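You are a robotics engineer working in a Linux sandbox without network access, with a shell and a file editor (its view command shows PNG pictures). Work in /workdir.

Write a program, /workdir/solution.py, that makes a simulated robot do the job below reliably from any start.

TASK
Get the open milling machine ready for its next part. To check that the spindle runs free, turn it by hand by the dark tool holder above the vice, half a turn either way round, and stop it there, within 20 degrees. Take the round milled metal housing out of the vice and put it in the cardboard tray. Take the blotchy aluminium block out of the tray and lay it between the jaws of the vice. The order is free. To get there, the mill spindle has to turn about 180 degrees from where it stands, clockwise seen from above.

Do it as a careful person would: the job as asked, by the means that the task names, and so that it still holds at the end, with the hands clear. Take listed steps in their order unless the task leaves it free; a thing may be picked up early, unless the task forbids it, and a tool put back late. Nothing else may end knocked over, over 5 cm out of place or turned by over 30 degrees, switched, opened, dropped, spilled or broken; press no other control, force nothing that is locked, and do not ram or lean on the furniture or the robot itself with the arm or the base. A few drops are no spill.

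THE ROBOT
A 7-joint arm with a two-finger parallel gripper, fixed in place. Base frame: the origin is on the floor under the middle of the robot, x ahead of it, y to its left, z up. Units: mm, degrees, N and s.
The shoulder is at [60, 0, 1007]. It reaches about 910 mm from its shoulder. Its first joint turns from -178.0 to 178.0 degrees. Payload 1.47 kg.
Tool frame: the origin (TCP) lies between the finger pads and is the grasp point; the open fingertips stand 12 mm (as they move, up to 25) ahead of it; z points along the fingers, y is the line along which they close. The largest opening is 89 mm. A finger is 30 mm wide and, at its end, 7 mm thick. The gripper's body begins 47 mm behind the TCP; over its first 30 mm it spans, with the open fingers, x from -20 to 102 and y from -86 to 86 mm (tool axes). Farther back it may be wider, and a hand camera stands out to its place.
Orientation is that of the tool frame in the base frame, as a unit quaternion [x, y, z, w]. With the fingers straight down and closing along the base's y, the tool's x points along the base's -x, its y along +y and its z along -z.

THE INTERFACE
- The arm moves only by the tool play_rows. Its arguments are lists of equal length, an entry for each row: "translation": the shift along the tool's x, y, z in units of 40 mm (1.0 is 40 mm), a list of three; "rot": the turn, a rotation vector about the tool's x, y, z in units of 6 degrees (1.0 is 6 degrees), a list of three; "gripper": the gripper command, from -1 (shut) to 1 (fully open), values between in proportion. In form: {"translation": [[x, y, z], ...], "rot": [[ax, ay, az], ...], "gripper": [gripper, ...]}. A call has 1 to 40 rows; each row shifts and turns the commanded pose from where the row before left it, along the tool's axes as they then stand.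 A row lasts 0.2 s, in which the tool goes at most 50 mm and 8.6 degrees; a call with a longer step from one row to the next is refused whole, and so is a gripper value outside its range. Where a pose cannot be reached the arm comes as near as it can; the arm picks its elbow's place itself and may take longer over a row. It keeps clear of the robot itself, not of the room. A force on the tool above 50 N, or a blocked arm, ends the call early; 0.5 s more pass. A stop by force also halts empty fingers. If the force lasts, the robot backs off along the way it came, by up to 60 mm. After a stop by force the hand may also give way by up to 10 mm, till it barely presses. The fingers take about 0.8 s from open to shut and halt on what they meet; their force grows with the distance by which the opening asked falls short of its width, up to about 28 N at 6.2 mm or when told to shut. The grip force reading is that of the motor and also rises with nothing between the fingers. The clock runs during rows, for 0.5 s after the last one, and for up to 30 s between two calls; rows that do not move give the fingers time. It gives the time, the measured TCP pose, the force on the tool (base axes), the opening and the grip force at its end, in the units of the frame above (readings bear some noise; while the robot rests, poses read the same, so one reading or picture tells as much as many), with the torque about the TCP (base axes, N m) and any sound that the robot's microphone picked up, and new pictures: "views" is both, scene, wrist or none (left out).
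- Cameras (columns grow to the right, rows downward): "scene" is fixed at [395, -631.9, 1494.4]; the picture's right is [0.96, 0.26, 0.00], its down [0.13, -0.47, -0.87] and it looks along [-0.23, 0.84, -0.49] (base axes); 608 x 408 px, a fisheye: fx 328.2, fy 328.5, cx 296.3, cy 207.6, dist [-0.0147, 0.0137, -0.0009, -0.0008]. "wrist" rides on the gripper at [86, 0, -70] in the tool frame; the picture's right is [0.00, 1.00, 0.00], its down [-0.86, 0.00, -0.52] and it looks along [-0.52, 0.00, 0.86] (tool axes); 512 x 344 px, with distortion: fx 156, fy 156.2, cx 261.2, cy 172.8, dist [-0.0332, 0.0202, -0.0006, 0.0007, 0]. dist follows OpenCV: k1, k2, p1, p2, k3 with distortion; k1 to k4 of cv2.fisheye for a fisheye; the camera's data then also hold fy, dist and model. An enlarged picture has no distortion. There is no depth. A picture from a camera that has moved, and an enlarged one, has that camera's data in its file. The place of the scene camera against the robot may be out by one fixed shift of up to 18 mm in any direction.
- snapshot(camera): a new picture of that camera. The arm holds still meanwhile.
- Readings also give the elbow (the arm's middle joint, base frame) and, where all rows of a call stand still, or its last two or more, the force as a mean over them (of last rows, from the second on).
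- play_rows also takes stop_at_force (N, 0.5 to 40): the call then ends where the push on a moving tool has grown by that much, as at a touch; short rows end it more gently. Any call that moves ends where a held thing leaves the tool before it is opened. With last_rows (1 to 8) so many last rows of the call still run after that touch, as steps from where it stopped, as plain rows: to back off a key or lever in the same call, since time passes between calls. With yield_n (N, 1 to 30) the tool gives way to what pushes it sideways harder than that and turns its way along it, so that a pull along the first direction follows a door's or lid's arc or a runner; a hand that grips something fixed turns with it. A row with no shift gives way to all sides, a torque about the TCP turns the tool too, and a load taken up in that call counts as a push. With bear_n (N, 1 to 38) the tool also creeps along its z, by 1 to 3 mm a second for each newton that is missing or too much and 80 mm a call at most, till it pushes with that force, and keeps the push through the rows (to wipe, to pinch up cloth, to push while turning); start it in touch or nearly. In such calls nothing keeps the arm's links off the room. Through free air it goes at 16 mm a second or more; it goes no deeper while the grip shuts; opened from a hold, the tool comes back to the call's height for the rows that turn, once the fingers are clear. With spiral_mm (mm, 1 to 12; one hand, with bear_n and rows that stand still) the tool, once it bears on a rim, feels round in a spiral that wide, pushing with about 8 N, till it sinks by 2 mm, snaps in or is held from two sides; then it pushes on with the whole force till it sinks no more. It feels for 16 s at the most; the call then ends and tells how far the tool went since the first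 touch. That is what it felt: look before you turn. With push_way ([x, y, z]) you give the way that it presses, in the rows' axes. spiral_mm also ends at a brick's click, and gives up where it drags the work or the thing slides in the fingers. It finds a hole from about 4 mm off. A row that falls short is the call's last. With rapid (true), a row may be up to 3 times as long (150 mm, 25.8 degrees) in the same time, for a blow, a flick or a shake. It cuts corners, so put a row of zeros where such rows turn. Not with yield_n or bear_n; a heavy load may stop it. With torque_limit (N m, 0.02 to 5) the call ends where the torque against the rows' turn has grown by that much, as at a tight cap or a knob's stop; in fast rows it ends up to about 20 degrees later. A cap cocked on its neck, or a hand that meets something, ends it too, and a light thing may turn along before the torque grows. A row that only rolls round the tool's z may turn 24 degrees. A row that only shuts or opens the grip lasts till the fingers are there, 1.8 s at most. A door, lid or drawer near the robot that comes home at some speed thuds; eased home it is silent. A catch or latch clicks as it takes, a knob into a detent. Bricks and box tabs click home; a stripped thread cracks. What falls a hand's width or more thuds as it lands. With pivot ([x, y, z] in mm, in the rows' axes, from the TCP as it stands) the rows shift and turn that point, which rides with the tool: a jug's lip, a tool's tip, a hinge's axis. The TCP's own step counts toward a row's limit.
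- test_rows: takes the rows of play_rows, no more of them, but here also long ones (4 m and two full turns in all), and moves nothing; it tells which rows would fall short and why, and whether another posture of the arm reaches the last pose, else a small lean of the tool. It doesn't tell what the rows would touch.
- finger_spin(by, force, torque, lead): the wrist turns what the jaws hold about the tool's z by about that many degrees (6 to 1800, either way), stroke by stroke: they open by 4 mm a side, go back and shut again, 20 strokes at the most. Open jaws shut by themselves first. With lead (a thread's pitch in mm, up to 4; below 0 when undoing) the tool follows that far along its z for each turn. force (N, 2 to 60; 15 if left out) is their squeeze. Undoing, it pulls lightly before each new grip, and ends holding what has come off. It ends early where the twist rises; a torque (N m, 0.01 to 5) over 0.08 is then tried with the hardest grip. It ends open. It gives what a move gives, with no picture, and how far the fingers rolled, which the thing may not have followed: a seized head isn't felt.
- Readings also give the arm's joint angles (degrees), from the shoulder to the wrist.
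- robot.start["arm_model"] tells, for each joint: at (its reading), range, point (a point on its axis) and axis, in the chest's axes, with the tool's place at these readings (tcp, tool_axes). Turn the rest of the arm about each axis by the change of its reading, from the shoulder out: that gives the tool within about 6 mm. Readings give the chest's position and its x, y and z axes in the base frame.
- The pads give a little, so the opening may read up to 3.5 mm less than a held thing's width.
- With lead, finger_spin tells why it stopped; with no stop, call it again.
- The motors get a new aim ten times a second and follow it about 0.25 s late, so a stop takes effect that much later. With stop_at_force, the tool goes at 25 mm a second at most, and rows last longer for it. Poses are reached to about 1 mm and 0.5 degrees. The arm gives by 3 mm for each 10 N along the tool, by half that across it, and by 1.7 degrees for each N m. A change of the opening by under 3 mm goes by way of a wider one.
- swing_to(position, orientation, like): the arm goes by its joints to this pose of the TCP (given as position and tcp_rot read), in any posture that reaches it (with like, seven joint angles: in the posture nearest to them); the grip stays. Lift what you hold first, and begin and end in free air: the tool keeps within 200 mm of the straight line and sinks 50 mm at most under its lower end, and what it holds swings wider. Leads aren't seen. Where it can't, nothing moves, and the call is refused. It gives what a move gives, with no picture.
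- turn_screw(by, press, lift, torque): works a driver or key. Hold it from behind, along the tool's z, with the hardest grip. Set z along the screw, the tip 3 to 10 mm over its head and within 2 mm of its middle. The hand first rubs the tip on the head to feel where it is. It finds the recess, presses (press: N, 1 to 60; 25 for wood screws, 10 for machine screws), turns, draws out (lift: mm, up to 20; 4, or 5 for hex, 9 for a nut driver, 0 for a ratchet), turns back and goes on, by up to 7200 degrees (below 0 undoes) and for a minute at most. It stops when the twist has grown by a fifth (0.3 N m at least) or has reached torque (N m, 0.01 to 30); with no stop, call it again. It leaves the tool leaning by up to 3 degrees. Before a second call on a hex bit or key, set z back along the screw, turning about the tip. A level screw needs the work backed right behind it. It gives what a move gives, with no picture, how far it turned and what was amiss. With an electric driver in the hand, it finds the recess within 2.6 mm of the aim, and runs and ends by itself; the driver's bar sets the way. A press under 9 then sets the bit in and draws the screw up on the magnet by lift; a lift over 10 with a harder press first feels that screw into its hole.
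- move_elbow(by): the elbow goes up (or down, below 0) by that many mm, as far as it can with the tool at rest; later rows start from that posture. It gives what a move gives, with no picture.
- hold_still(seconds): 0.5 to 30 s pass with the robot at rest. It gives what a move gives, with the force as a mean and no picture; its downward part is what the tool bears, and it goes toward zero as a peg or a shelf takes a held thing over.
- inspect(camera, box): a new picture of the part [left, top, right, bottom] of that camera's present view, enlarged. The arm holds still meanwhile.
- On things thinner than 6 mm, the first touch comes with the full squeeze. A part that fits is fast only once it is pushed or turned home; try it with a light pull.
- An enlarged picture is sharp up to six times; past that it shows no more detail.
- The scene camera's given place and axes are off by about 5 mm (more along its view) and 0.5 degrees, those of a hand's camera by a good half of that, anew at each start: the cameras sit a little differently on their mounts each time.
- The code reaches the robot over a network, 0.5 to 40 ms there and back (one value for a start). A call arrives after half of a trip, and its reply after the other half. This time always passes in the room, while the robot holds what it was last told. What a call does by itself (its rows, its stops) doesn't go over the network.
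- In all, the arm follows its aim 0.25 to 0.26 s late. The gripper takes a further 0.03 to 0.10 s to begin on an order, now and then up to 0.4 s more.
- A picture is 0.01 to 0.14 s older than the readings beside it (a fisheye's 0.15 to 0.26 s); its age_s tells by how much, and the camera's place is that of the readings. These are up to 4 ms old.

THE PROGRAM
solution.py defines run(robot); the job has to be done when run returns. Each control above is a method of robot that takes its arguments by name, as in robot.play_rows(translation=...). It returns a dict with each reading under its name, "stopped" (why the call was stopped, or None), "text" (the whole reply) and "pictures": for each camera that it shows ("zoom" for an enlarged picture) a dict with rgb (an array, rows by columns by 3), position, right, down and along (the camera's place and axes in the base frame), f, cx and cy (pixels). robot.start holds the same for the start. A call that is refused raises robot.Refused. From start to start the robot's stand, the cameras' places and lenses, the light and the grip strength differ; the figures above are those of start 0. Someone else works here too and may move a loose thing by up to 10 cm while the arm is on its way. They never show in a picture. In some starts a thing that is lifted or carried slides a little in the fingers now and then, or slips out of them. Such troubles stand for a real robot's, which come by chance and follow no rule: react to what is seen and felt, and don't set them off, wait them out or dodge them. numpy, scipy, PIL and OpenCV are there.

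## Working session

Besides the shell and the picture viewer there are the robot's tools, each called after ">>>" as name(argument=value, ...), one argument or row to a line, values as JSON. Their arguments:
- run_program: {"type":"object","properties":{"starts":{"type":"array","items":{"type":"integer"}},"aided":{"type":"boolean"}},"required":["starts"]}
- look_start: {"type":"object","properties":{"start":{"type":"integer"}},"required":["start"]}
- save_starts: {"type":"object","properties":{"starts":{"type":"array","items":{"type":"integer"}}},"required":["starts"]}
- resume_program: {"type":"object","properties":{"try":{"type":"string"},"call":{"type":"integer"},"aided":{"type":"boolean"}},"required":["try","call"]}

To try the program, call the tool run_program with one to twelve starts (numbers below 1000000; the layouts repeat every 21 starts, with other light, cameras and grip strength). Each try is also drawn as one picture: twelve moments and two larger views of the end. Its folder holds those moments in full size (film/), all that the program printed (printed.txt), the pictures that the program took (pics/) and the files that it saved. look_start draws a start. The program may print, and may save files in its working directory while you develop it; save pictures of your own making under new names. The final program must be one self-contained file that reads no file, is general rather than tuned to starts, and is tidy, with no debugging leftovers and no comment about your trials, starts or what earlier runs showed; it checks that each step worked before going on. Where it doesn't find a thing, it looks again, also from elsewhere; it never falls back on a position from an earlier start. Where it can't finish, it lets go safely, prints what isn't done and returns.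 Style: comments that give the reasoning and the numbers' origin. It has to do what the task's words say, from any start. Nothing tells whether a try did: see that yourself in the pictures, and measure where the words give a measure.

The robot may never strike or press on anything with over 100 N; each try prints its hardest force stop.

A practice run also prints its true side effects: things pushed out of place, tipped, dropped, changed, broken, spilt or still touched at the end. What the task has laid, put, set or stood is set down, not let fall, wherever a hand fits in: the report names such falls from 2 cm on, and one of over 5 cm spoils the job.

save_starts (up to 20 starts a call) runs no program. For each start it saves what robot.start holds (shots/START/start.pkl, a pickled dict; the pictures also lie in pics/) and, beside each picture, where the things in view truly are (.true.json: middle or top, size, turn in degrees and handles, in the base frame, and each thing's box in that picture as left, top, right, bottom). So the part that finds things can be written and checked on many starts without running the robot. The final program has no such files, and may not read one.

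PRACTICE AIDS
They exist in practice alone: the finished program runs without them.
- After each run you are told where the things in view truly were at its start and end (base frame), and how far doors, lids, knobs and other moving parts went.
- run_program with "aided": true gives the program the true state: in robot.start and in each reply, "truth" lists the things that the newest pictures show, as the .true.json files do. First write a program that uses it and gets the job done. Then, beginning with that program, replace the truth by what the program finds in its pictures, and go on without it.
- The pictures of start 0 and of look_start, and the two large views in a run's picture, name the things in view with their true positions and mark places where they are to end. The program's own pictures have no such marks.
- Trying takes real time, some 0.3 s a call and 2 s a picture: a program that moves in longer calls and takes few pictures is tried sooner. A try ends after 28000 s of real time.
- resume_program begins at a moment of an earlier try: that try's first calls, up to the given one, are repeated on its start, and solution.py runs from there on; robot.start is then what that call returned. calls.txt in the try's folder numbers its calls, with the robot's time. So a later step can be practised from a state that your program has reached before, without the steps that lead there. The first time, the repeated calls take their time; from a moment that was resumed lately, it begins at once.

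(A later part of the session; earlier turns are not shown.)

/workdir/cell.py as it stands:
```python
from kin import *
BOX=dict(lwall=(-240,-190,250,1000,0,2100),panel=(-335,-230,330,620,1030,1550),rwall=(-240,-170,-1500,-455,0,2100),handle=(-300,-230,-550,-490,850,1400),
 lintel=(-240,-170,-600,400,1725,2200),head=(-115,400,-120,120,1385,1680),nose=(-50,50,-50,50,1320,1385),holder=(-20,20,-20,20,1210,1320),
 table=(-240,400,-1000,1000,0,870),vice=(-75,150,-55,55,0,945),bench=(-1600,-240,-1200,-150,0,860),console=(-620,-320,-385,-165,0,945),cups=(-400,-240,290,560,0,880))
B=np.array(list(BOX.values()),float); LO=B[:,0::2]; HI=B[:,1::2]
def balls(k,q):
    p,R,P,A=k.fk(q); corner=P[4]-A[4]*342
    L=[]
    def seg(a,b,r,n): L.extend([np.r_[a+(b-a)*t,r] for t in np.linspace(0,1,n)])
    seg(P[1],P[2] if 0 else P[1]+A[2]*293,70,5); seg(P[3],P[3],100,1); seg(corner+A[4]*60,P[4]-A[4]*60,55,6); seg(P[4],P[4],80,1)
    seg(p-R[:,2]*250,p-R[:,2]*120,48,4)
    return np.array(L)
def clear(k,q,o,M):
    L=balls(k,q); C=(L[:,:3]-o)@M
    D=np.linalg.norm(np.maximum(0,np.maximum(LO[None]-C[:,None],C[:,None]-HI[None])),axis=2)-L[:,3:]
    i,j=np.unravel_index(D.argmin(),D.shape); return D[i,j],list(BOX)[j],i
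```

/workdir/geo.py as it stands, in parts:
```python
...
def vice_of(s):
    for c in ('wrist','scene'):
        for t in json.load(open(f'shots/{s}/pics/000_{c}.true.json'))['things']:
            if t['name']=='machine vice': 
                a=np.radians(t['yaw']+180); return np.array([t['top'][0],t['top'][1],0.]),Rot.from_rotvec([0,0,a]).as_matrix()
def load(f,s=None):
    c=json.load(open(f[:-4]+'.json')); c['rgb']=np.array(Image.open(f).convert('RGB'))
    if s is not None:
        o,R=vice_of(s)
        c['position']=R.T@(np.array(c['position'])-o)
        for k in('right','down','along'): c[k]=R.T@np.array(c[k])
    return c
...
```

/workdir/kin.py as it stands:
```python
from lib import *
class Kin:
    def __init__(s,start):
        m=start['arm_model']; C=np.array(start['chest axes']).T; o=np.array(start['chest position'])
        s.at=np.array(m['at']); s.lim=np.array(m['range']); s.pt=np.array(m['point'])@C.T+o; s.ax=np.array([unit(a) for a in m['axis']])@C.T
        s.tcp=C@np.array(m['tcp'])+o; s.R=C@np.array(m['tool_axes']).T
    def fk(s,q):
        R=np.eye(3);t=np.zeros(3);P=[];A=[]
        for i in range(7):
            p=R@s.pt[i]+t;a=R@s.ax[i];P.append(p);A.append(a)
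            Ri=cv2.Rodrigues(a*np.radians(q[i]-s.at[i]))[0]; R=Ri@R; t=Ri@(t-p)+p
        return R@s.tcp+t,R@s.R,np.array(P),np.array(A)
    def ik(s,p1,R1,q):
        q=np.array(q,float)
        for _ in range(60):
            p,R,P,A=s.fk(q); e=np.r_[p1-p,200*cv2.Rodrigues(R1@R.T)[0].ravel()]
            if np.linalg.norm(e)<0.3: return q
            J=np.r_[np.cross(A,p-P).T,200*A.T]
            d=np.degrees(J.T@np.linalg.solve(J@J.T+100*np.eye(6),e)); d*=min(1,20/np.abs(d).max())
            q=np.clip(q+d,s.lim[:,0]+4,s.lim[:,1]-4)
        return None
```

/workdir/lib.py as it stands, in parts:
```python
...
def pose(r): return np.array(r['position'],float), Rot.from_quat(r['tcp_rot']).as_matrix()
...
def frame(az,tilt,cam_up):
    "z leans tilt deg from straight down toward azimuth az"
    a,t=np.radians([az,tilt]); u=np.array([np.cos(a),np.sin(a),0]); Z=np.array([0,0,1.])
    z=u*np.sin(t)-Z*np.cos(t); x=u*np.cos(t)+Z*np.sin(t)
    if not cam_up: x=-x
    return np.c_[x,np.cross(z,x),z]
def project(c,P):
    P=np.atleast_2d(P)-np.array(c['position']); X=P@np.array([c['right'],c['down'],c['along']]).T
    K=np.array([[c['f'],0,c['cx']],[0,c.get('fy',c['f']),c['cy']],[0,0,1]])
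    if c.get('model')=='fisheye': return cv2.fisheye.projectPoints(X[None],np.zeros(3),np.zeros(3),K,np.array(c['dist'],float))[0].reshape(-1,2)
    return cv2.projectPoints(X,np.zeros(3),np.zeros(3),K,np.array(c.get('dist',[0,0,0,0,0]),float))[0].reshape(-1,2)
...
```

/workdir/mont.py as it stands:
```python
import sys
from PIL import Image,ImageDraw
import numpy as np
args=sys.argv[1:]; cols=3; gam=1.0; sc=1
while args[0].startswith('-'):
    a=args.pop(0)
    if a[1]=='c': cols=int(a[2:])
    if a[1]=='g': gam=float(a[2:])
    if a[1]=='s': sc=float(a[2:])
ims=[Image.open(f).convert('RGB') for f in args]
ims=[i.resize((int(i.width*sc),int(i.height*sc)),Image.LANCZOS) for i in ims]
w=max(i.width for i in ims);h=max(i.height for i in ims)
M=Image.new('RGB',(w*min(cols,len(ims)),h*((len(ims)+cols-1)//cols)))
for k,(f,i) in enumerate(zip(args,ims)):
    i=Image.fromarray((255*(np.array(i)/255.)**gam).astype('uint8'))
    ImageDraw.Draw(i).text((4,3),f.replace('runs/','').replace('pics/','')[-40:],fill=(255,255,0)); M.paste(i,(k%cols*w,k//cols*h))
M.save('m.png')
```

```bash
cd /workdir; for s in 7 19 82; do echo == $s; grep -E "   T |   w |^grip -1 [^3]|stopped|left" runs/013_start$s/log.txt | grep -v -E "T (start|far|cal)" | sed 's/stopped in row.*tool got/STOP/' | cut -c1-130 | head -24; done; echo == 5; grep -E "stopped|above" runs/013_start5/log.txt | cut -c1-330; grep -h -E "   T (housing|block) (gripped|held|over v)" runs/013_start{3,4,5,11,14}/log.txt | cut -c1-100
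```

```text
== 7
grip -1 50.9 27.3 [0.2, -0.6, -0.6] [-0.02, 0.01, 0.01]
   T housing gripped housing [ -7.   1. 944.] -180 9 in hand [-12.   0.  11.] w 50.9 t 86.5
   T housing held housing [ -8.  -1. 991.] -180 9 in hand [-12.   0.  11.] w 50.9 t 87.5
   w 50.9 27.5
   T carry housing [ -92. -126. 1002.] -199 9 in hand [-13.   1.  11.] w 50.9 t 88.9
   w 50.9 28.1
   T carry housing [-288. -300. 1005.] 130 9 in hand [-14.   0.  11.] w 50.9 t 91.0
   w 50.9 27.7
   T carry housing [-502. -392. 1007.] 101 9 in hand [-13.  -0.  11.] w 50.9 t 92.8
   w 50.9 27.9
   T carry housing [-746. -391. 1023.] 90 9 in hand [-13.  -0.  11.] w 50.9 t 94.8
   T housing over tray housing [-752. -553.  906.] 90 18 in hand [-13.   0.  12.] w 50.9 t 96.7
go [ 368. -636.  880.] err [ 0.2 -0.4 16.2] 0.2 STOP [75.6, -52.9, -122.8, 80.9, -46.4, 49.6, 2.8] [42.3, -256.9, 1159.9] [-1.0, 0
   T housing in tray housing [-750. -549.  871.] 90 0 in hand [-26.  -1.  84.] w 70.0 t 101.3
grip -1 63.5 27.9 [0.4, 0.0, 0.4] [0.02, 0.0, 0.03]
   T block held m block [-754. -426.  873.] -185 0 in hand [-50.   2.  97.] w 54.9 t 109.2
go [ 431. -346. 1020.] err [-137.5 -163.8  -32.8] 8.4 stopped in row 3: the held thing left the tool; the commanded pose is now th
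   w 0.0 22.8
stopped in row 3: the held thing left the tool; the commanded pose is now the measured one
   w 0.0 23.1
   w 0.0 23.1
   w 0.0 22.9
go [500. 288. 950.] err [ 1.  -0.   8.8] 0.5 STOP [80.0, -6.3, -47.5, 135.5, 7.3, 19.3, -20.1] [99.7, -3.6, 1302.4] [0.1, -0.2, -0
== 19
grip -1 40.1 24.0 [2.1, 1.2, 0.7] [0.05, -0.02, -0.09]
grip -1 50.6 23.6 [-0.9, 0.7, 0.0] [0.01, -0.02, 0.0]
   T housing gripped housing [ -7.   2. 944.] -180 9 in hand [-11.  -0.  12.] w 50.6 t 82.7
go [ 250.  607. 1010.] err [1.1 0.  2.4] 0.2 stopped in row 2: the held thing left the tool; the commanded pose is now the measure
   T housing held housing [  1.   1. 938.] -179 0 in hand [-34.  -2.  66.] w 0.0 t 84.5
   w 0.0 17.2
   w 0.0 16.8
   w 0.0 17.1
   w 0.0 16.4
go [ 810. -140.  880.] err [-0.1 -0.2 11.1] 0.1 STOP [11.2, 58.3, -44.0, 59.7, 49.3, 56.4, -32.1] [331.2, 14.4, 1132.4] [-0.1, -0.
grip -1 63.7 23.8 [0.3, -0.4, -0.1] [-0.04, 0.0, 0.0]
   T block gripped m block [-753. -422.  873.] -180 0 in hand [-5. -0. 18.] w 63.7 t 106.4
   T block held m block [-751. -424.  961.] -180 0 in hand [-5.  0. 19.] w 63.7 t 107.5
   w 63.7 23.4
   T carry m block [-500. -402.  999.] -170 0 in hand [-5.  0. 19.] w 63.7 t 109.4
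   w 63.7 23.9
   T carry m block [-279. -304. 1001.] -140 0 in hand [-6.  0. 19.] w 63.7 t 111.5
   w 63.7 23.5
   T carry m block [ -83. -134. 1004.] -110 0 in hand [-6. -0. 19.] w 63.7 t 113.4
   w 63.7 23.6
   T carry m block [ -1.   1. 978.] -90 0 in hand [-5. -0. 19.] w 63.7 t 114.9
go [250. 608. 950.] err [ 0.7  0.1 25.6] 0.4 STOP [102.3, 17.6, -34.6, 106.8, 35.3, 34.2, -44.0] [63.2, 132.4, 1272.1] [0.0, -0.2,
   T block in vice m block [  2.  -1. 957.] -90 0 in hand [ 9.  3. 66.] w 82.1 t 119.4
== 82
grip -1 51.0 21.5 [0.0, 0.9, -0.6] [-0.03, 0.0, 0.02]
   T housing held housing [ -1.  -3. 954.] -178 18 in hand [-25.   1.  50.] w 51.5 t 82.8
go [ 380.  520. 1020.] err [-64.7  44.7  -6.9] 10.0 stopped in row 4: the held thing left the tool; the commanded pose is now the 
   w 0.0 15.7
   T carry housing [  4.  -2. 943.] -167 8 in hand [ -2. -71.  80.] w 0.0 t 83.9
stopped in row 4: the held thing left the tool; the commanded pose is now the measured one
   w 0.0 16.1
   w 0.0 16.1
   w 0.0 15.7
go [ 810. -140.  880.] err [-0.6  0.9 11. ] 0.2 STOP [11.2, 58.0, -43.6, 59.8, 48.5, 56.3, -31.6] [330.6, 19.0, 1128.4] [-1.0, -0.
grip -1 63.4 21.8 [0.2, 0.9, -0.8] [0.01, -0.05, -0.01]
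   T block gripped m block [-753. -421.  873.] -180 0 in hand [-7.  0. 17.] w 63.4 t 103.4
   T block held m block [-753. -422.  962.] -180 0 in hand [-7. -0. 18.] w 63.4 t 104.7
   w 63.4 21.8
   T carry m block [-500. -402. 1001.] -170 0 in hand [-7.  1. 17.] w 63.4 t 106.6
   w 63.4 22.1
   T carry m block [-277. -300. 1001.] -140 0 in hand [-7.  0. 18.] w 63.4 t 108.5
   w 63.4 22.4
   T carry m block [ -88. -129. 1000.] -110 0 in hand [-7. -0. 18.] w 63.4 t 110.5
   w 63.4 21.6
   T carry m block [  1.   0. 980.] -90 0 in hand [-7.  1. 18.] w 63.4 t 111.8
go [250. 608. 950.] err [ 1.6  0.4 31.6] 0.5 STOP [100.3, 16.6, -32.3, 106.9, 33.9, 33.8, -43.2] [65.8, 129.0, 1274.9] [-0.2, -0.8
   T block in vice housing [  3.  -2. 943.] -166 8 in hand [ 4.  2. 79.] w 82.0 t 116.3
   T block in vice m block [  1.  -1. 961.] -90 8 in hand [11.  1. 63.] w 82.0 t 116.3
== 5
go [ 453.  254. 1000.] err [-82.  -39.2 311. ] 42.1 stopped in row 2: the force on the tool passed its limit at 50 N (the readings are from after the stop); the commanded pose is now the measured one [26.3, -21.7, 6.8, 86.5, 0.1, 94.0, -84.1] [5.3, -20.2, 1300.0] [0.3, -0.4, -1.2]
go [ 396.  297. 1000.] err [-23.  -73.4 277.4] 95.2 stopped in row 3: the force on the tool passed its limit at 50 N (the readings are from after the stop); the commanded pose is now the measured one [24.6, -26.1, 8.4, 97.1, 1.2, 86.1, -73.4] [-17.8, -25.4, 1292.1] [0.6, -0.1, 0.9]
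go [ 333. -601.  880.] err [-0.7 -0.3 11.3] 0.2 stopped in row 5: the force on the tool changed by as much as was asked; the commanded pose now lies on the row's line, as far along as the tool got [-31.1, 37.3, -45.2, 95.3, 49.1, 45.4, -52.5] [217.6, -140.5, 1219.4] [0.2, -0.5, -0.2]
go [465. 323. 950.] err [ 0.2  0.6 15.7] 0.1 stopped in row 2: the force on the tool changed by as much as was asked; the commanded pose now lies on the row's line, as far along as the tool got [30.6, -6.6, 7.8, 136.6, 11.5, 20.5, -16.1] [71.0, 16.0, 1306.0] [-1.0, 0.6, -1.7]
   T housing held housing [ -7.  -1. 996.] -180 9 in hand [-10.   1.  11.] w 50.9 t 81.9
   T block held m block [-752. -426.  959.] -180 1 in hand [-7.  0. 18.] w 63.6 t 104.8
   T block over vice m block [ -2.   1. 982.] -90 0 in hand [-8. -1. 18.] w 63.6 t 112.2
   T housing held housing [ -7.   0. 994.] -180 9 in hand [-11.  -0.  12.] w 51.0 t 83.5
   T block held m block [-752. -420.  962.] -180 0 in hand [-7. -0. 16.] w 63.7 t 107.8
   T housing gripped housing [ -7.   1. 944.] -180 9 in hand [-12.  -0.  12.] w 50.8 t 80.6
   T housing held housing [ -8.   0. 994.] -180 9 in hand [-12.   0.  12.] w 50.8 t 81.5
   T block gripped m block [-752. -421.  873.] -180 0 in hand [-7.  1. 15.] w 63.6 t 104.7
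   T block held m block [-754. -421.  964.] -180 0 in hand [-7. -0. 15.] w 63.6 t 105.9
   T block over vice m block [ -3.   1. 974.] -90 7 in hand [-11.  -0.  21.] w 63.6 t 113.3
   T housing gripped housing [ -7.   0. 943.] -181 9 in hand [-13.  -1.  13.] w 50.7 t 82.8
   T housing held housing [ -8.   1. 993.] -180 9 in hand [-12.  -0.  12.] w 50.7 t 84.0
   T block gripped m block [-752. -421.  873.] -180 0 in hand [-7.  0. 15.] w 63.4 t 105.9
   T block held m block [-752. -421.  964.] -180 1 in hand [-7. -0. 16.] w 63.4 t 107.1
   T housing gripped housing [ -7.   0. 944.] -181 9 in hand [-14.  -0.  11.] w 50.7 t 83.5
   T housing held housing [-11.   0. 991.] -181 9 in hand [-14.   0.  11.] w 50.7 t 84.4
   T block gripped m block [-752. -421.  873.] -180 0 in hand [-7. -0. 16.] w 63.6 t 104.2
   T block held m block [-750. -421.  963.] -180 1 in hand [-8. -0. 16.] w 63.6 t 105.4
```

```bash
cd /workdir; grep -E "^swing" runs/013_start5/log.txt | cut -c1-300; for s in 3 4 5 7 11 19 14 82; do grep -E "   T " runs/013_start$s/log.txt | grep -v -E "T (start|carry|housing (held|gripped|over|in)|block (held|gripped|over|in))" | sed "s/^/$s/" | cut -c1-90; done
cat > t8.py <<'E'
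from cell import *
from geo import *
import os
np.set_printoptions(precision=0,suppress=True,linewidth=200)
seen=set()
for s in sorted(int(x) for x in os.listdir('shots')):
    d=pickle.load(open(f'shots/{s}/start.pkl','rb')); k=Kin(d); o,M=vice_of(s); q=np.array(d['joint angles'])
    key=(tuple(o),tuple(np.round(q/3)))
    if key in seen or d['position'][2]<1300 and s>22 and s!=82: continue
    seen.add(key); c=clear(k,q,o,M)
    if c[0]<75 or s in(5,82): print(s,M.T@(np.array(d['position'])-o),q,round(c[0]),c[1],int(c[2]))
E
python3 t8.py; python3 mont.py -c3 $(ls runs/013_start5/film/*.png | head -3)
```

```text
swing the force on the tool passed its limit at 53 N (the readings are from after the stop); the commanded pose is now the measured one [370.5, 213.2, 1319.2] [ 365.  244. 1055.] [26.4, -20.4, 7.4, 83.5, -1.4, 96.2, -85.3] 2.3
1 [-285.  -14. 1381.] [   8.    4.   12.   28.   -1.  148. -162.] 56 lintel 13
5 [-271.  -36. 1381.] [  16.    7.   12.   22.   -3.  151. -154.] 50 lintel 13
10 [-318.  -59. 1382.] [ -25.    7.   45.   25.  -10.  150. -169.] 73 lintel 13
11 [-335. -137. 1230.] [-80. -47.  32.  98.  27. 121. 138.] 43 panel 4
13 [-291.  -74. 1382.] [  18.    4.   -4.   27.    0.  149. -166.] 59 lintel 13
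15 [-306.  -95. 1382.] [  -9.    6.   26.   24.   -5.  150. -168.] 66 lintel 13
18 [-269.  -32. 1381.] [  32.    6.  -10.   24.    2.  150. -156.] 50 lintel 13
22 [-352. -102. 1230.] [-81. -45.  32.  98.  26. 120. 136.] 10 panel 5
27 [-292. -126. 1382.] [  12.    4.    3.   27.   -0.  149. -165.] 59 lintel 13
29 [-306.  -95. 1382.] [  -7.    6.   22.   24.   -4.  150. -168.] 66 lintel 13
48 [-314. -155. 1382.] [ -17.    6.   33.   25.   -6.  150. -170.] 71 lintel 13
49 [-287.  -17. 1381.] [   7.    4.   12.   27.   -2.  148. -162.] 57 lintel 13
55 [-287.  -67. 1381.] [  -8.    6.   33.   26.   -6.  149. -160.] 57 lintel 13
57 [-288.  -69. 1381.] [   6.    4.   13.   27.   -2.  149. -163.] 58 lintel 13
63 [-281. -108. 1381.] [  20.    4.   -1.   27.    0.  148. -161.] 54 lintel 13
73 [-305.  -44. 1382.] [  -5.    6.   21.   24.   -4.  150. -168.] 65 lintel 13
76 [-283.  -61. 1381.] [  -0.    4.   23.   27.   -3.  149. -160.] 56 lintel 13
78 [-283.  -60. 1381.] [   7.    4.   14.   28.   -2.  148. -160.] 55 lintel 13
82 [-562. -181. 1230.] [  76.  -22.  -48.   85.  -17.  110. -156.] 195 cups 0
```

View /workdir/m.png

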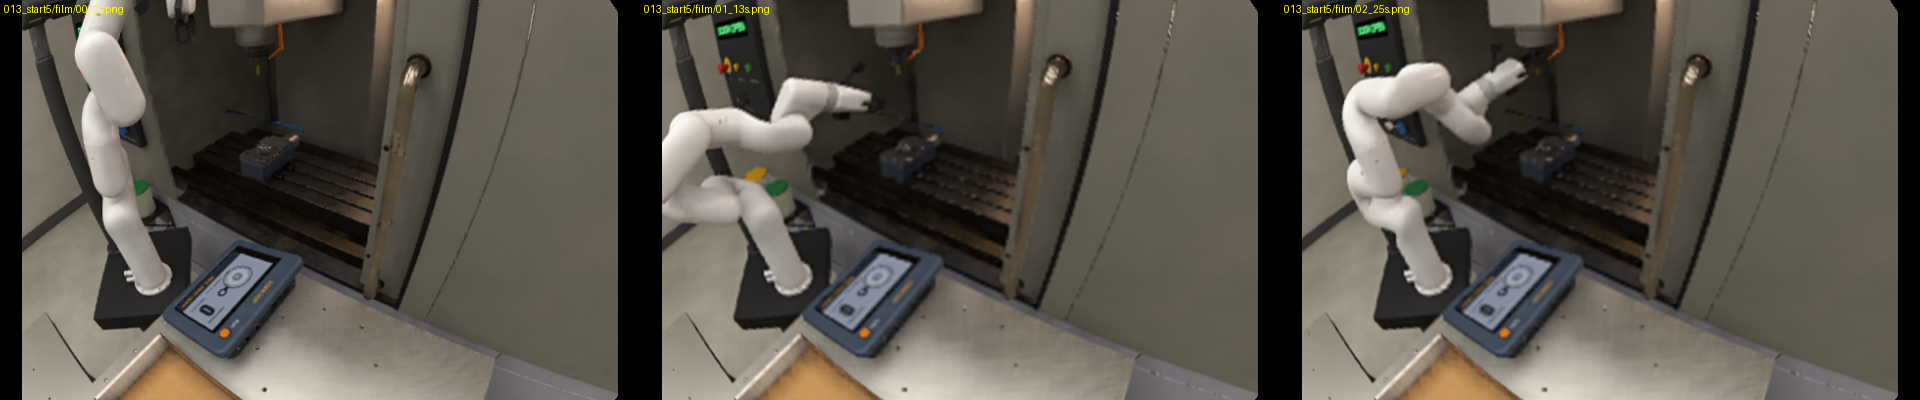

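```bash
cd /workdir; cat > t9.py <<'E'
from cell import *
import cell
from geo import *
import os
np.set_printoptions(precision=0,suppress=True,linewidth=200)
old=cell.balls
def balls2(k,q):
    p,R,_,_=k.fk(q); return np.r_[old(k,q),[np.r_[p+R@t,r] for t,r in (((90,0,-72),25),((0,55,-45),35),((0,-55,-45),35),((0,0,0),25))]]
cell.balls=balls2; Z=np.array([0,0,1.])
seen=set(); out=[]
for s in sorted(int(x) for x in os.listdir('shots')):
    d=pickle.load(open(f'shots/{s}/start.pkl','rb')); k=Kin(d); o,M=vice_of(s); q=np.array(d['joint angles']); p,R=pose(d)
    key=(tuple(o),tuple(np.round(q/3)))
    if key in seen: continue
    seen.add(key); c0=cell.clear(k,q,o,M); Q=[]
    for z in np.arange(p[2],1190,-20):
        if p[2]>1250: q=k.ik(np.r_[p[:2],z],R,q); Q.append(q)
    S=o+Z*1255; b=np.degrees(np.arctan2(S[1],S[0]-60)); u=frame(b,90,True)[:,2]
    q1=k.ik(S-u*170-Z*190,frame(b,30,True),[b,-20,0,140,0,0,0])
    Q+=[q+(q1-q)*t for t in np.linspace(0,1,25)]
    C=[cell.clear(k,x,o,M) for x in Q]; i=int(np.argmin([c[0] for c in C]))
    out.append((round(C[i][0]),s,C[i][1],int(C[i][2]),i,round(c0[0]),round(p[2])))
print(sorted(out)[:16],len(out))
E
python3 t9.py
cat > dv.py <<'E'
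import sys,pickle,numpy as np
from PIL import Image,ImageDraw
def show(items,cols=4,sc=0.75,out='m.png',gam=1.0):
    ims=[]
    for t,a in items:
        a=np.asarray(a)
        if a.dtype!=np.uint8: a=np.clip(a,0,255).astype('uint8')
        if gam!=1: a=(255*(a/255.)**gam).astype('uint8')
        i=Image.fromarray(a).convert('RGB'); i=i.resize((int(i.width*sc),int(i.height*sc)),Image.LANCZOS); ImageDraw.Draw(i).text((3,2),str(t),fill=(255,255,0)); ims.append(i)
    w=max(i.width for i in ims);h=max(i.height for i in ims)
    M=Image.new('RGB',(w*min(cols,len(ims)),h*((len(ims)+cols-1)//cols)))
    for k,i in enumerate(ims): M.paste(i,(k%cols*w,k//cols*h))
    M.save(out)
def data(s,run='013'): return pickle.load(open(f'runs/{run}_start{s}/data.pkl','rb'))
E
python3 -c "
from dv import *
D=data(11); print(D[1]['keys'])
show([(d['label'],d['pic']['rgb']) for d in D if d['label'] not in ('start','carry','cutter')]+[(d['label'],d['pic']['rgb']) for d in D if d['label']=='carry'][3:4],cols=5,sc=0.7)"
```

```text
['stopped', 'text', '3.05 times; it has an f, cx and cy of its own', 'truth', 'pictures']Traceback (most recent call last):
  File "/workdir/t9.py", line 17, in <module>
    if p[2]>1250: q=k.ik(np.r_[p[:2],z],R,q); Q.append(q)
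                    ~~~~^^^^^^^^^^^^^^^^^^^^
  File "/workdir/kin.py", line 16, in ik
    p,R,P,A=s.fk(q); e=np.r_[p1-p,200*cv2.Rodrigues(R1@R.T)[0].ravel()]
            ~~~~^^^
  File "/workdir/kin.py", line 11, in fk
    Ri=cv2.Rodrigues(a*np.radians(q[i]-s.at[i]))[0]; R=Ri@R; t=Ri@(t-p)+p
                                  ~^^^
IndexError: too many indices for array: array is 0-dimensional, but 1 were indexed
```

View /workdir/m.png

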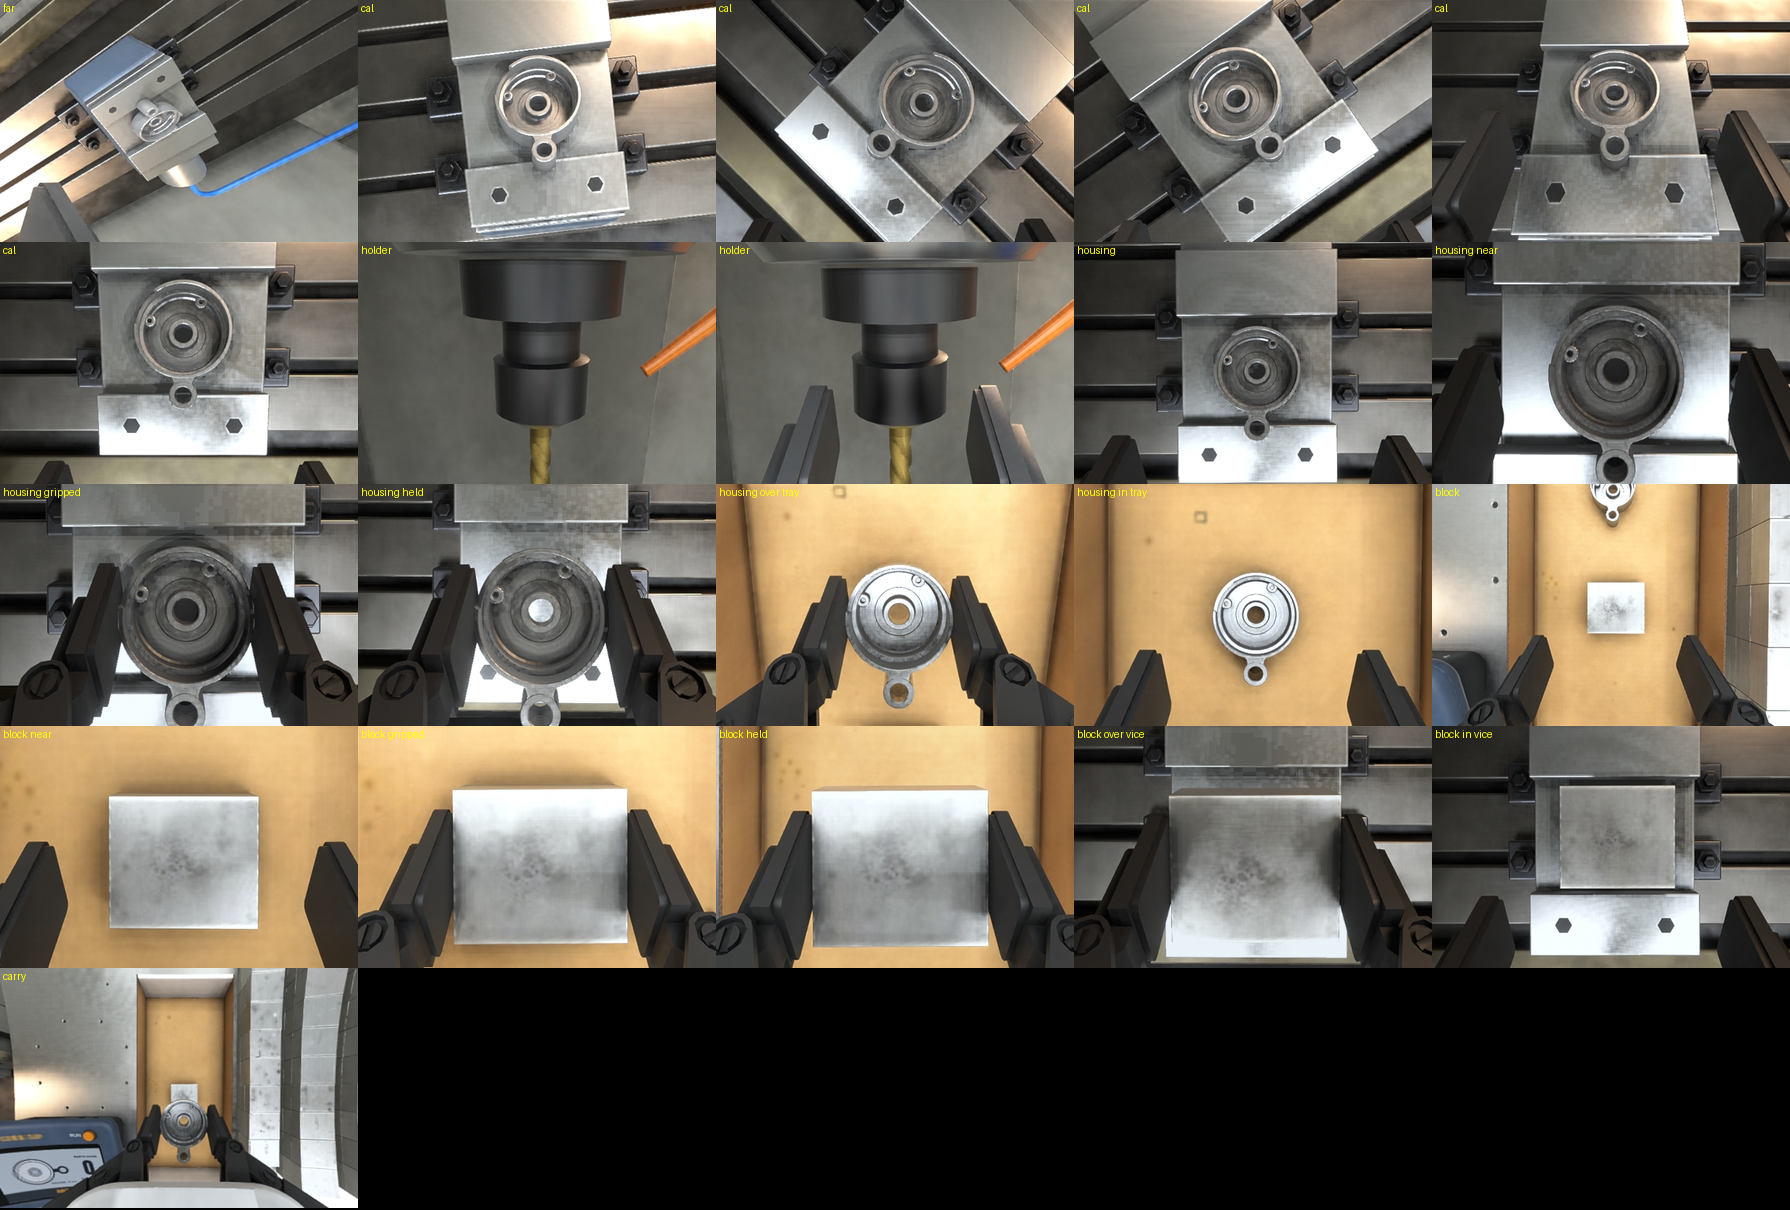

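```bash
cd /workdir; sed -i 's/q=k.ik(np.r_\[p\[:2\],z\],R,q); Q.append(q)/q=k.ik(np.r_[p[:2],z-20],R,q); Q.append(q)/; s/1190,-20/1210,-20/' t9.py; sed -i 's/^        if p\[2\]>1250: q=/        if q is None: print("none",s); q=Q[-2] if len(Q)>1 else np.array(d["joint angles"]); Q.pop()\n        if p[2]>1250: q=/' t9.py; python3 t9.py 2>&1 | tail -5
python3 -c "
from dv import *
I=[]
for s in (11,4,19):
    D=data(s); I+=[(str(s)+' '+str(round(d['truth']['mill spindle']['now'])),d['pic']['rgb'][:,176:336]) for d in D if d['label']=='cutter']
show(I,cols=14,sc=0.8)"
```

```text
Traceback (most recent call last):
  File "/workdir/t9.py", line 21, in <module>
    Q+=[q+(q1-q)*t for t in np.linspace(0,1,25)]
           ~~^~
TypeError: unsupported operand type(s) for -: 'float' and 'NoneType'
```

View /workdir/m.png

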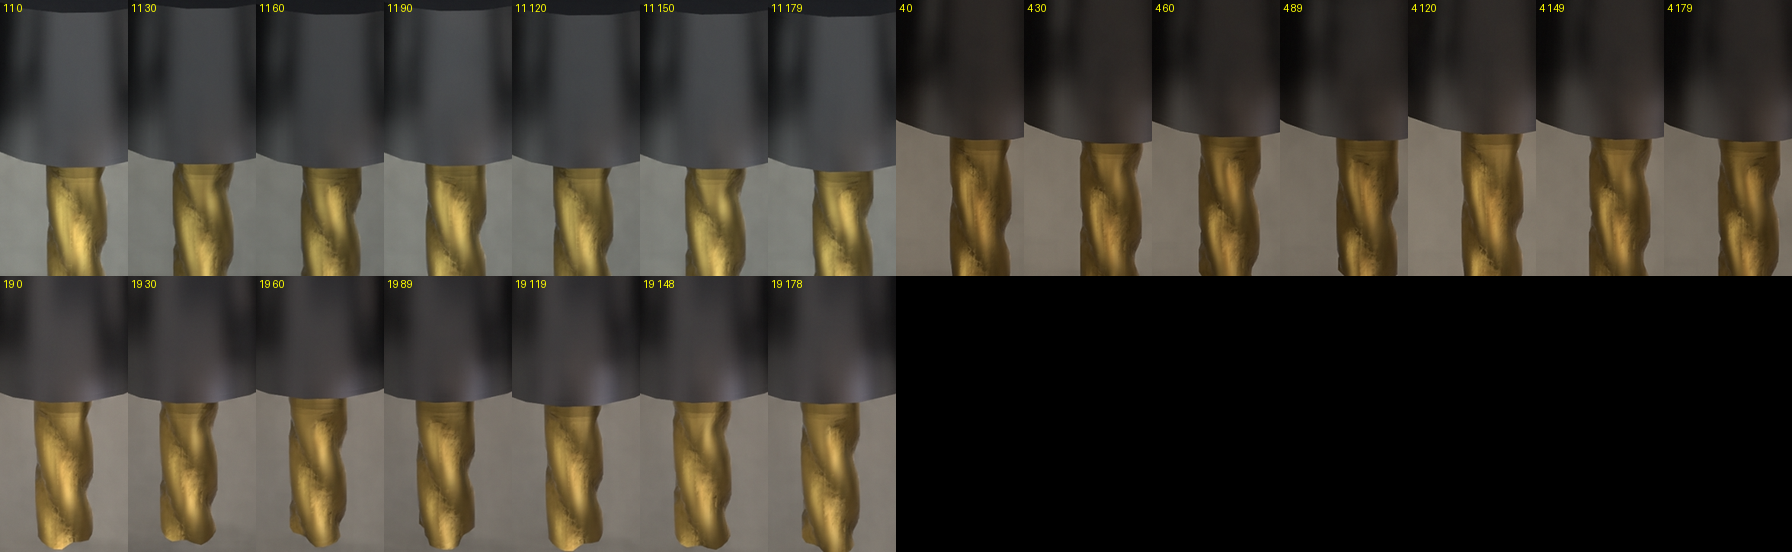

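```bash
cd /workdir; cat > t10.py <<'E'
from dv import *
from geo import *
np.set_printoptions(precision=1,suppress=True,linewidth=200)
for s in (3,4,5,7,11,19,14,82):
    D=data(s); o,M=vice_of(s); d=[d for d in D if d['label']=='cutter'][0]; c=d['pic']; p,R=d['pose']
    c0=D[0]['pic']; p0,R0=D[0]['pose']
    print(s,R.T@(c['position']-p),np.round(R.T@c['along'],3).tolist(),np.round(R0.T@c0['along'],3).tolist(),c0['f'],c0['cx'],c0['cy'],c['f'],c['cx'],c['cy'],project(c,[o+[0,0,1224],o+[0,0,1205]]).ravel(),M.T@(p-o))
E
python3 t10.py; sed -i 's/^    S=o+Z\*1255/    if q is None: print("none",s); Q.pop(); q=Q[-1]\n    S=o+Z*1255/' t9.py; python3 t9.py | tail
```

```text
3 [ 86.5   0.5 -69.5] [-0.518, -0.001, 0.855] [-0.516, 0.002, 0.856] 156.0 261.2 172.8 926.5 260.6 -281.1 [259.5 184.4 260.4 308.9] [ -12.7   -1.2 1250. ]
4 [ 86.7   0.7 -70.1] [-0.516, 0.001, 0.856] [-0.517, -0.0, 0.856] 156.0 261.2 172.8 950.3 242.3 -292.6 [245.5 176.8 245.6 302.3] [ -14.8   -0.4 1250.6]
5 [ 86.4  -0.2 -69.6] [-0.518, -0.001, 0.856] [-0.516, 0.0, 0.856] 156.0 261.2 172.8 938.6 251.4 -302.1 [265.1 177.7 264.6 302.5] [ -12.8    0.1 1251.5]
7 [ 86.6  -0.2 -69.8] [-0.517, 0.0, 0.856] [-0.519, 0.001, 0.855] 156.0 261.2 172.8 950.3 254.5 -286.4 [260.7 184.2 260.7 311.1] [ -14.1   -0.7 1250. ]
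11 [ 86.4  -0.  -69.5] [-0.515, 0.003, 0.857] [-0.518, -0.001, 0.855] 156.0 261.2 172.8 938.6 257.7 -283.9 [261.8 188.  261.8 314. ] [ -13.1   -0.5 1250. ]
19 [ 86.4   0.4 -70. ] [-0.517, -0.001, 0.856] [-0.517, 0.0, 0.856] 156.0 261.2 172.8 939.5 245.3 -290.5 [255.1 180.  255.8 305.7] [ -13.3    0.1 1250.6]
14 [ 86.3   0.6 -69.7] [-0.517, 0.001, 0.856] [-0.518, 0.001, 0.855] 156.0 261.2 172.8 943.5 236.1 -286.3 [250.5 181.3 250.1 306.6] [ -14.6    1.1 1250.6]
82 [ 86.2   0.3 -70. ] [-0.518, -0.001, 0.856] [-0.519, -0.001, 0.855] 156.0 261.2 172.8 925.0 260.5 -298.4 [257.1 173.2 256.8 297.6] [ -11.2   -1.3 1250.8]
none 3
none 5
none 5
none 5
none 5
none 5
none 5
none 5
none 5
none 5Traceback (most recent call last):
  File "/workdir/t9.py", line 19, in <module>
    if q is None: print("none",s); Q.pop(); q=Q[-1]
                                              ~^^^^
IndexError: list index out of range
```

```bash
mkdir -p /workdir/src; cd /workdir; cat > src/a_head.py <<'E'
"""Get the milling machine ready: turn the spindle, unload the vice, load it.

Everything is found with the hand camera.  Lengths are in mm and angles in
degrees, in the base frame unless said otherwise.  The sizes below describe the
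things themselves and serve to recognise them; no place is assumed.
"""
from dataclasses import dataclass

import cv2
import numpy as np
from scipy import ndimage
from scipy.optimize import least_squares
from scipy.spatial.transform import Rotation

UP = np.array([0.0, 0.0, 1.0])

# The vice, in its own frame: origin on the bed midway between the jaws, first
# axis from the fixed jaw to the moving one, second axis to the left.
JAW_GAP, JAW_WIDTH, JAW_HEIGHT = 70.0, 100.0, 10.0
FIXED_JAW_DEPTH, MOVING_JAW_DEPTH = 36.0, 42.0
SCREW_SPACING, SCREW_RADIUS = 60.0, 4.5     # two dark hex sockets in the fixed jaw
SCREW_SETBACK = (JAW_GAP + FIXED_JAW_DEPTH) / 2
WORK_HEIGHTS = (820.0, 1060.0)              # range in which a work surface is sought

BLOCK_SIZE = (64.0, 56.0, 19.0)
HOUSING_RADIUS, HOUSING_HEIGHT = 25.5, 17.0
TRAY_WALL = 50.0


class Trouble(Exception):
    """A step that cannot be completed."""


# ---------------------------------------------------------------- geometry

def heading(azimuth):
    """Level unit vector that points towards an azimuth."""
    a = np.radians(azimuth)
    return np.array([np.cos(a), np.sin(a), 0.0])


def azimuth_of(vector):
    return float(np.degrees(np.arctan2(vector[1], vector[0])))


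def wrap(angle, period=360.0):
    return (angle + period / 2) % period - period / 2


def turn(rotation_vector):
    """Rotation matrix of a rotation vector in degrees."""
    return Rotation.from_rotvec(rotation_vector, degrees=True).as_matrix()


def turn_between(first, second):
    """Rotation vector (degrees, in the first frame's axes) from one frame to another."""
    return Rotation.from_matrix(first.T @ second).as_rotvec(degrees=True)


def pointing(azimuth, lean):
    """Tool axes: fingers leaning from straight down towards an azimuth, camera on top."""
    c, s = np.cos(np.radians(lean)), np.sin(np.radians(lean))
    x, z = heading(azimuth) * c + UP * s, heading(azimuth) * s - UP * c
    return np.column_stack([x, np.cross(z, x), z])


@dataclass
class Frame:
    """A place with a set of axes."""
    origin: np.ndarray
    axes: np.ndarray

    @classmethod
    def level(cls, origin, azimuth):
        return cls(np.array(origin, float), turn(UP * azimuth))

    @property
    def azimuth(self):
        return azimuth_of(self.axes[:, 0])

    def at(self, *local):
        """Base coordinates of one point given as x, y, z or of an array of points."""
        local = np.asarray(local if len(local) == 3 else local[0], float)
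        return self.origin + local @ self.axes.T

    def local(self, points):
        return (np.asarray(points, float) - self.origin) @ self.axes


# ---------------------------------------------------------------- pictures

class View:
    """A picture with its camera, corrected by the mount's error (shift, then turn)."""

    def __init__(self, picture, mount_error=np.zeros(6)):
        self.picture = picture
        self.rgb = picture["rgb"]
        axes = np.column_stack([picture[name] for name in ("right", "down", "along")])
        self.position = np.asarray(picture["position"], float) + axes @ mount_error[:3]
        self.axes = axes @ turn(mount_error[3:])
        self.focal = np.array([picture["f"], picture.get("fy", picture["f"])])
        self.centre = np.array([picture["cx"], picture["cy"]])
        self.dist = np.asarray(picture.get("dist", np.zeros(5)), float)

    def project(self, points):
        """Pixels of points; those over 70 degrees off the axis land outside the picture."""
        local = (np.asarray(points, float) - self.position) @ self.axes
        seen = local[..., 2] > 0.34 * np.linalg.norm(local, axis=-1)
        x, y = (local[..., i] / np.where(seen, local[..., 2], np.inf) for i in (0, 1))
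        k1, k2, p1, p2, k3 = self.dist
        r2 = x * x + y * y
        radial = 1 + r2 * (k1 + r2 * (k2 + r2 * k3))
        bent = np.stack([x * radial + 2 * p1 * x * y + p2 * (r2 + 2 * x * x),
                         y * radial + 2 * p2 * x * y + p1 * (r2 + 2 * y * y)], -1)
        return np.where(seen[..., None], bent * self.focal + self.centre, -1e4)

    def ray(self, pixel):
        ideal = (np.asarray(pixel, float) - self.centre) / self.focal
        x, y = cv2.undistortPoints(ideal.reshape(1, 1, 2), np.eye(3), self.dist).ravel()
        way = self.axes @ [x, y, 1.0]
        return way / np.linalg.norm(way)

    def on_level(self, way, height):
        """Where a line of sight meets the level plane at a height."""
        return self.position + way * (height - self.position[2]) / way[2]

    def sample(self, points, image=None):
        """Values of an image (the picture by default) at a 2-D array of points; NaN outside."""
        image = np.asarray(self.rgb if image is None else image, np.float32)
        pixels = self.project(points).astype(np.float32)
        values = cv2.remap(image, pixels, None, cv2.INTER_LINEAR, borderMode=cv2.BORDER_REPLICATE)
        size = np.array(image.shape[1::-1])
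        values[((pixels < 0) | (pixels > size - 1)).any(-1)] = np.nan
        return values

    def shade(self):
        """Log brightness, in which a contrast is the same in any light."""
        return np.log(self.rgb.mean(2, dtype=np.float32) + 12.0)


class Plan:
    """A square patch of a plane, on which pictures are rectified to true scale."""

    def __init__(self, frame, half, step):
        self.frame, self.step = frame, step
        self.middle = int(half / step)
        ticks = np.arange(-self.middle, self.middle + 1) * step
        x, y = np.meshgrid(ticks, ticks)
        self.points = frame.at(np.stack([x, y, np.zeros_like(x)], -1))

    def place(self, column, row):
        return self.frame.at((column - self.middle) * self.step, (row - self.middle) * self.step, 0)


def shifted(image, dx, dy):
    """The image's values at an offset from each pixel."""
    move = np.float32([[1, 0, -dx], [0, 1, -dy]])
    return cv2.warpAffine(image, move, image.shape[::-1], borderMode=cv2.BORDER_REPLICATE)


def peaks(score, least, spacing, most):
    """Columns, rows and values of the best local maxima."""
    score = np.nan_to_num(score, nan=-np.inf)
    top = (score >= ndimage.maximum_filter(score, spacing)) & (score > least)
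    found = sorted(zip(score[top], *np.nonzero(top)), reverse=True)[:most]
    return [(column, row, value) for value, row, column in found]

E
cat > src/b_vice.py <<'E'

# ---------------------------------------------------------------- the vice

def blue_patches(view):
    """Places of blue-grey patches, the likeliest to be the vice's painted body first."""
    rgb = cv2.GaussianBlur(view.rgb.astype(np.float32), (0, 0), 1.5) + 8.0
    blueness = np.log(rgb[..., 2] / rgb[..., 0])
    blueness -= np.median(blueness)          # most of the room is grey: cancels the colour cast
    labels, count = ndimage.label(blueness > 0.16)
    found = []
    for label in range(1, count + 1):
        rows, columns = np.nonzero(labels == label)
        way = view.ray((columns.mean(), rows.mean()))
        if len(rows) < 20 or way[2] > -0.25:
            continue
        place = view.on_level(way, np.mean(WORK_HEIGHTS))
        distance = np.linalg.norm(place - view.position)
        area = len(rows) * (distance / view.focal[0]) ** 2 * (way @ view.axes[:, 2]) ** 3
        # The body's front shows some 40 cm2 of a dull blue; hoses and screens are more vivid.
        oddness = abs(np.log(area / 4000.0)) + 4 * max(0.0, blueness[rows, columns].mean() - 0.35)
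        if distance < 1100 and oddness < 2.5:
            found.append((oddness, place))
    return [place for _, place in sorted(found, key=lambda item: item[0])]


def dark_spots(view, plan):
    """Centres of socket-sized spots that are darker than all their surroundings."""
    shade = cv2.GaussianBlur(view.sample(plan.points, view.shade()), (0, 0), 1.0 / plan.step)
    reach = 1.75 * SCREW_RADIUS / plan.step
    ring = np.min([shifted(shade, *(reach * heading(a)[:2])) for a in range(0, 360, 30)], 0)
    core = cv2.GaussianBlur(shade, (0, 0), 1.5 / plan.step)
    spots = []
    for column, row, _ in peaks(ring - core, 0.1, int(reach), 30):
        # The centroid of what is darker than halfway gives a fraction of a pixel.
        ys, xs = np.mgrid[-int(reach):int(reach) + 1, -int(reach):int(reach) + 1]
        patch = cv2.getRectSubPix(shade, xs.shape, (float(column), float(row)))
        depth = (ring[row, column] - patch) / (ring[row, column] - core[row, column])
        weight = np.clip(np.nan_to_num(2 * depth - 0.5), 0, 1) * (np.hypot(xs, ys) <= reach)
        if weight.sum() > 0:
            spots.append(plan.place(column + np.average(xs, weights=weight),
                                    row + np.average(ys, weights=weight)))
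    return spots


def vice_from_screws(left, right):
    frame = Frame.level((left + right) / 2, azimuth_of(left - right) - 90)
    return Frame(frame.at(SCREW_SETBACK, 0, -JAW_HEIGHT), frame.axes)


def screws_of(vice):
    return vice.at([[-SCREW_SETBACK, side * SCREW_SPACING / 2, JAW_HEIGHT] for side in (1, -1)])


def edge_profiles(view, shade, start, end, across, reach, step=0.5):
    """Slope of the shade (per mm) across a line: a row for each of 16 places along it."""
    offsets = np.arange(-reach - step, reach + 1.5 * step, step)
    along = np.linspace(start, end, 16)
    values = view.sample(along[:, None] + offsets[:, None] * across, shade)
    return offsets[1:-1], (values[:, 2:] - values[:, :-2]) / (2 * step)


def jaw_likeness(view, shade, vice):
    """How well the outlines of the jaws show where a supposed vice would have them (0 to 1)."""
    front, back, side = -JAW_GAP / 2 - FIXED_JAW_DEPTH, JAW_GAP / 2 + MOVING_JAW_DEPTH, JAW_WIDTH / 2
    lines = [((x, -side), (x, side), 0) for x in (front, -JAW_GAP / 2, JAW_GAP / 2)]
    lines += [((x0, y), (x1, y), 1) for y in (-side, side)
              for x0, x1 in ((front, -JAW_GAP / 2), (JAW_GAP / 2, back))]
    support = []
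    for start, end, across in lines:
        _, slope = edge_profiles(view, shade, vice.at(*start, JAW_HEIGHT), vice.at(*end, JAW_HEIGHT),
                                 vice.axes[:, across], 3.0)
        support.append(np.abs(np.nan_to_num(slope).mean(0)).max())
    # The fixed jaw's top is smooth between and beside its sockets.
    smooth = [edge_profiles(view, shade, vice.at(-SCREW_SETBACK - 12, y, JAW_HEIGHT),
                            vice.at(-SCREW_SETBACK + 2, y, JAW_HEIGHT), vice.axes[:, 1], reach)[1]
              for y, reach in ((0, 20.0), (42, 3.0), (-42, 3.0))]
    roughness = np.nan_to_num(np.abs(np.hstack(smooth)), nan=0.1).mean()
    return float(np.mean(np.clip(np.array(support) / (0.03 + 3 * roughness), 0, 1)))


def find_vice(view, near, half, height_range):
    """The vice and its two screws' pixels, sought within half a width of a point, or None.

    Rectified on any level plane, the screws show as two dark spots; their known
    spacing then gives the true height.  The fixed jaw faces the robot.
    """
    spots = dark_spots(view, Plan(Frame.level(near, 0), half, half / 250))
    shade, best, best_score = view.shade(), None, 0.62
    for i, first in enumerate(spots):
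        for second in spots[:i]:
            scale = SCREW_SPACING / np.linalg.norm(first - second)
            left, right = (view.position + (spot - view.position) * scale for spot in (first, second))
            if not height_range[0] < left[2] < height_range[1]:
                continue
            if np.cross(right, left)[2] < 0:
                left, right = right, left
            vice = vice_from_screws(left, right)
            score = jaw_likeness(view, shade, vice)
            if score > best_score:
                best, best_score = (vice, view.project([left, right])), score
    find_vice.score = best_score
    return best


def calibrate(sightings, vice):
    """Fit the vice's place and the camera mount's error to the screws as seen from several sides."""
    def unpack(x):
        return Frame.level(vice.origin + x[:3], vice.azimuth + x[3]), x[4:]

    def misfit(x):
        frame, error = unpack(x)
        screws, terms = screws_of(frame), []
        for picture, pixels in sightings:
            view = View(picture, error)
            mm_per_pixel = np.linalg.norm(screws[0] - view.position) / view.focal[0]
            terms.append((view.project(screws) - pixels).ravel() * mm_per_pixel / 0.3)
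        # A sighting is good to 0.3 mm; the mount is said to be off by about 3 mm and 0.3 degrees.
        return np.concatenate(terms + [error[:3] / 3.0, error[3:] / 0.3])

    fit = least_squares(misfit, np.zeros(10), loss="soft_l1")
    return *unpack(fit.x), 0.3 * float(np.sqrt(np.mean(fit.fun[:-6] ** 2)))

E
cat > build.sh <<'E'
#!/bin/bash
cd /workdir; cat src/[a-y]_*.py > core.py
E
chmod +x build.sh; ./build.sh
cat > v1.py <<'E'
from core import *
from dv import *
import geo,os,time
np.set_printoptions(precision=1,suppress=True,linewidth=200)
out=[]
for s in sorted(int(x) for x in os.listdir('shots')):
    d=pickle.load(open(f'shots/{s}/start.pkl','rb')); o,M=geo.vice_of(s)
    C=blue_patches(View(d['pictures']['wrist'])); L=[M.T@(c-o) for c in C]
    hit=[i for i,l in enumerate(L) if np.hypot(l[0]+80,l[1])<90]
    out.append((s,len(C),hit[:1]))
print([o for o in out if o[2]!=[0]],max(o[1] for o in out))
for s in (3,4,5,7,11,19,14,82):
    D=data(s); o,M=geo.vice_of(s); t=time.time()
    f=find_vice(View(D[1]['pic']),o+[30,-20,940],200,WORK_HEIGHTS)
    print(s,'far',f and M.T@(f[0].origin-o),f and round(f[0].azimuth,1),round(find_vice.score,2),round(time.time()-t,2),end=' | ')
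    S=[]
    for d in D:
        if d['label']=='cal':
            f=find_vice(View(d['pic']),o+[0,0,940],110,(900,980)); print(round(find_vice.score,2),end=' ')
            if f: S.append((d['pic'],f[1])); v=f[0]
    v,e,r=calibrate(S,v); print('| cal',M.T@(v.origin-o),round(v.azimuth,2),e[:3],np.round(e[3:],2).tolist(),round(r,2))
E
python3 v1.py
```

```text
[(61, 3, [1]), (82, 1, [])] 5
3 far [  3.   -1.8 927.3] 45.0 1.0 0.19 | 1.0 0.86 0.86 1.0 1.0 | cal [  1.6  -1.2 928.7] 44.8 [ 0.2 -0.5 -0.7] [0.01, 0.09, 0.08] 0.18
4 far [ -0.7   3.9 931.4] 45.0 1.0 0.1 | 1.0 0.86 0.86 1.0 0.96 | cal [  0.8  -0.3 928.8] 44.79 [-3.2  0.7  3.7] [-0.08, 0.09, 0.25] 0.22
5 far [  0.1   0.8 927.4] 44.8 1.0 0.09 | 0.89 0.86 0.86 1.0 0.99 | cal [  0.8   1.  928.5] 45.1 [ 2.6  1.1 -0.6] [-0.07, -0.11, -0.2] 0.31
7 far [  2.7  -2.2 933.9] 45.3 1.0 0.16 | 1.0 0.86 0.86 1.0 1.0 | cal [  1.5  -0.1 928.8] 44.48 [ 1.8 -2.4  2.3] [0.2, -0.15, 0.4] 0.33
11 far [  5.2   0.4 933.4] 45.2 1.0 0.2 | 1.0 0.86 0.86 1.0 1.0 | cal [  1.6   0.6 929.4] 44.95 [-0.9 -2.5  1.4] [0.13, -0.23, -0.08] 0.08
19 far None None 0.62 0.09 | 1.0 0.86 0.86 1.0 1.0 | cal [  0.9  -0.2 928.9] 90.06 [ 0.9 -0.  -2.2] [-0.29, 0.09, 0.08] 0.11
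14 far [ -1.   -0.5 930.7] 45.0 1.0 0.11 | 1.0 0.86 0.86 1.0 1.0 | cal [  1.7  -0.3 929.1] 44.94 [2.3 1.  3.2] [0.04, -0.03, -0.02] 0.15
82 far None None 0.62 0.06 | 1.0 0.86 0.86 1.0 0.94 | cal [  1.6  -0.5 928.9] 89.95 [-1.9 -1.2  3.1] [-0.19, -0.12, 0.08] 0.13
```

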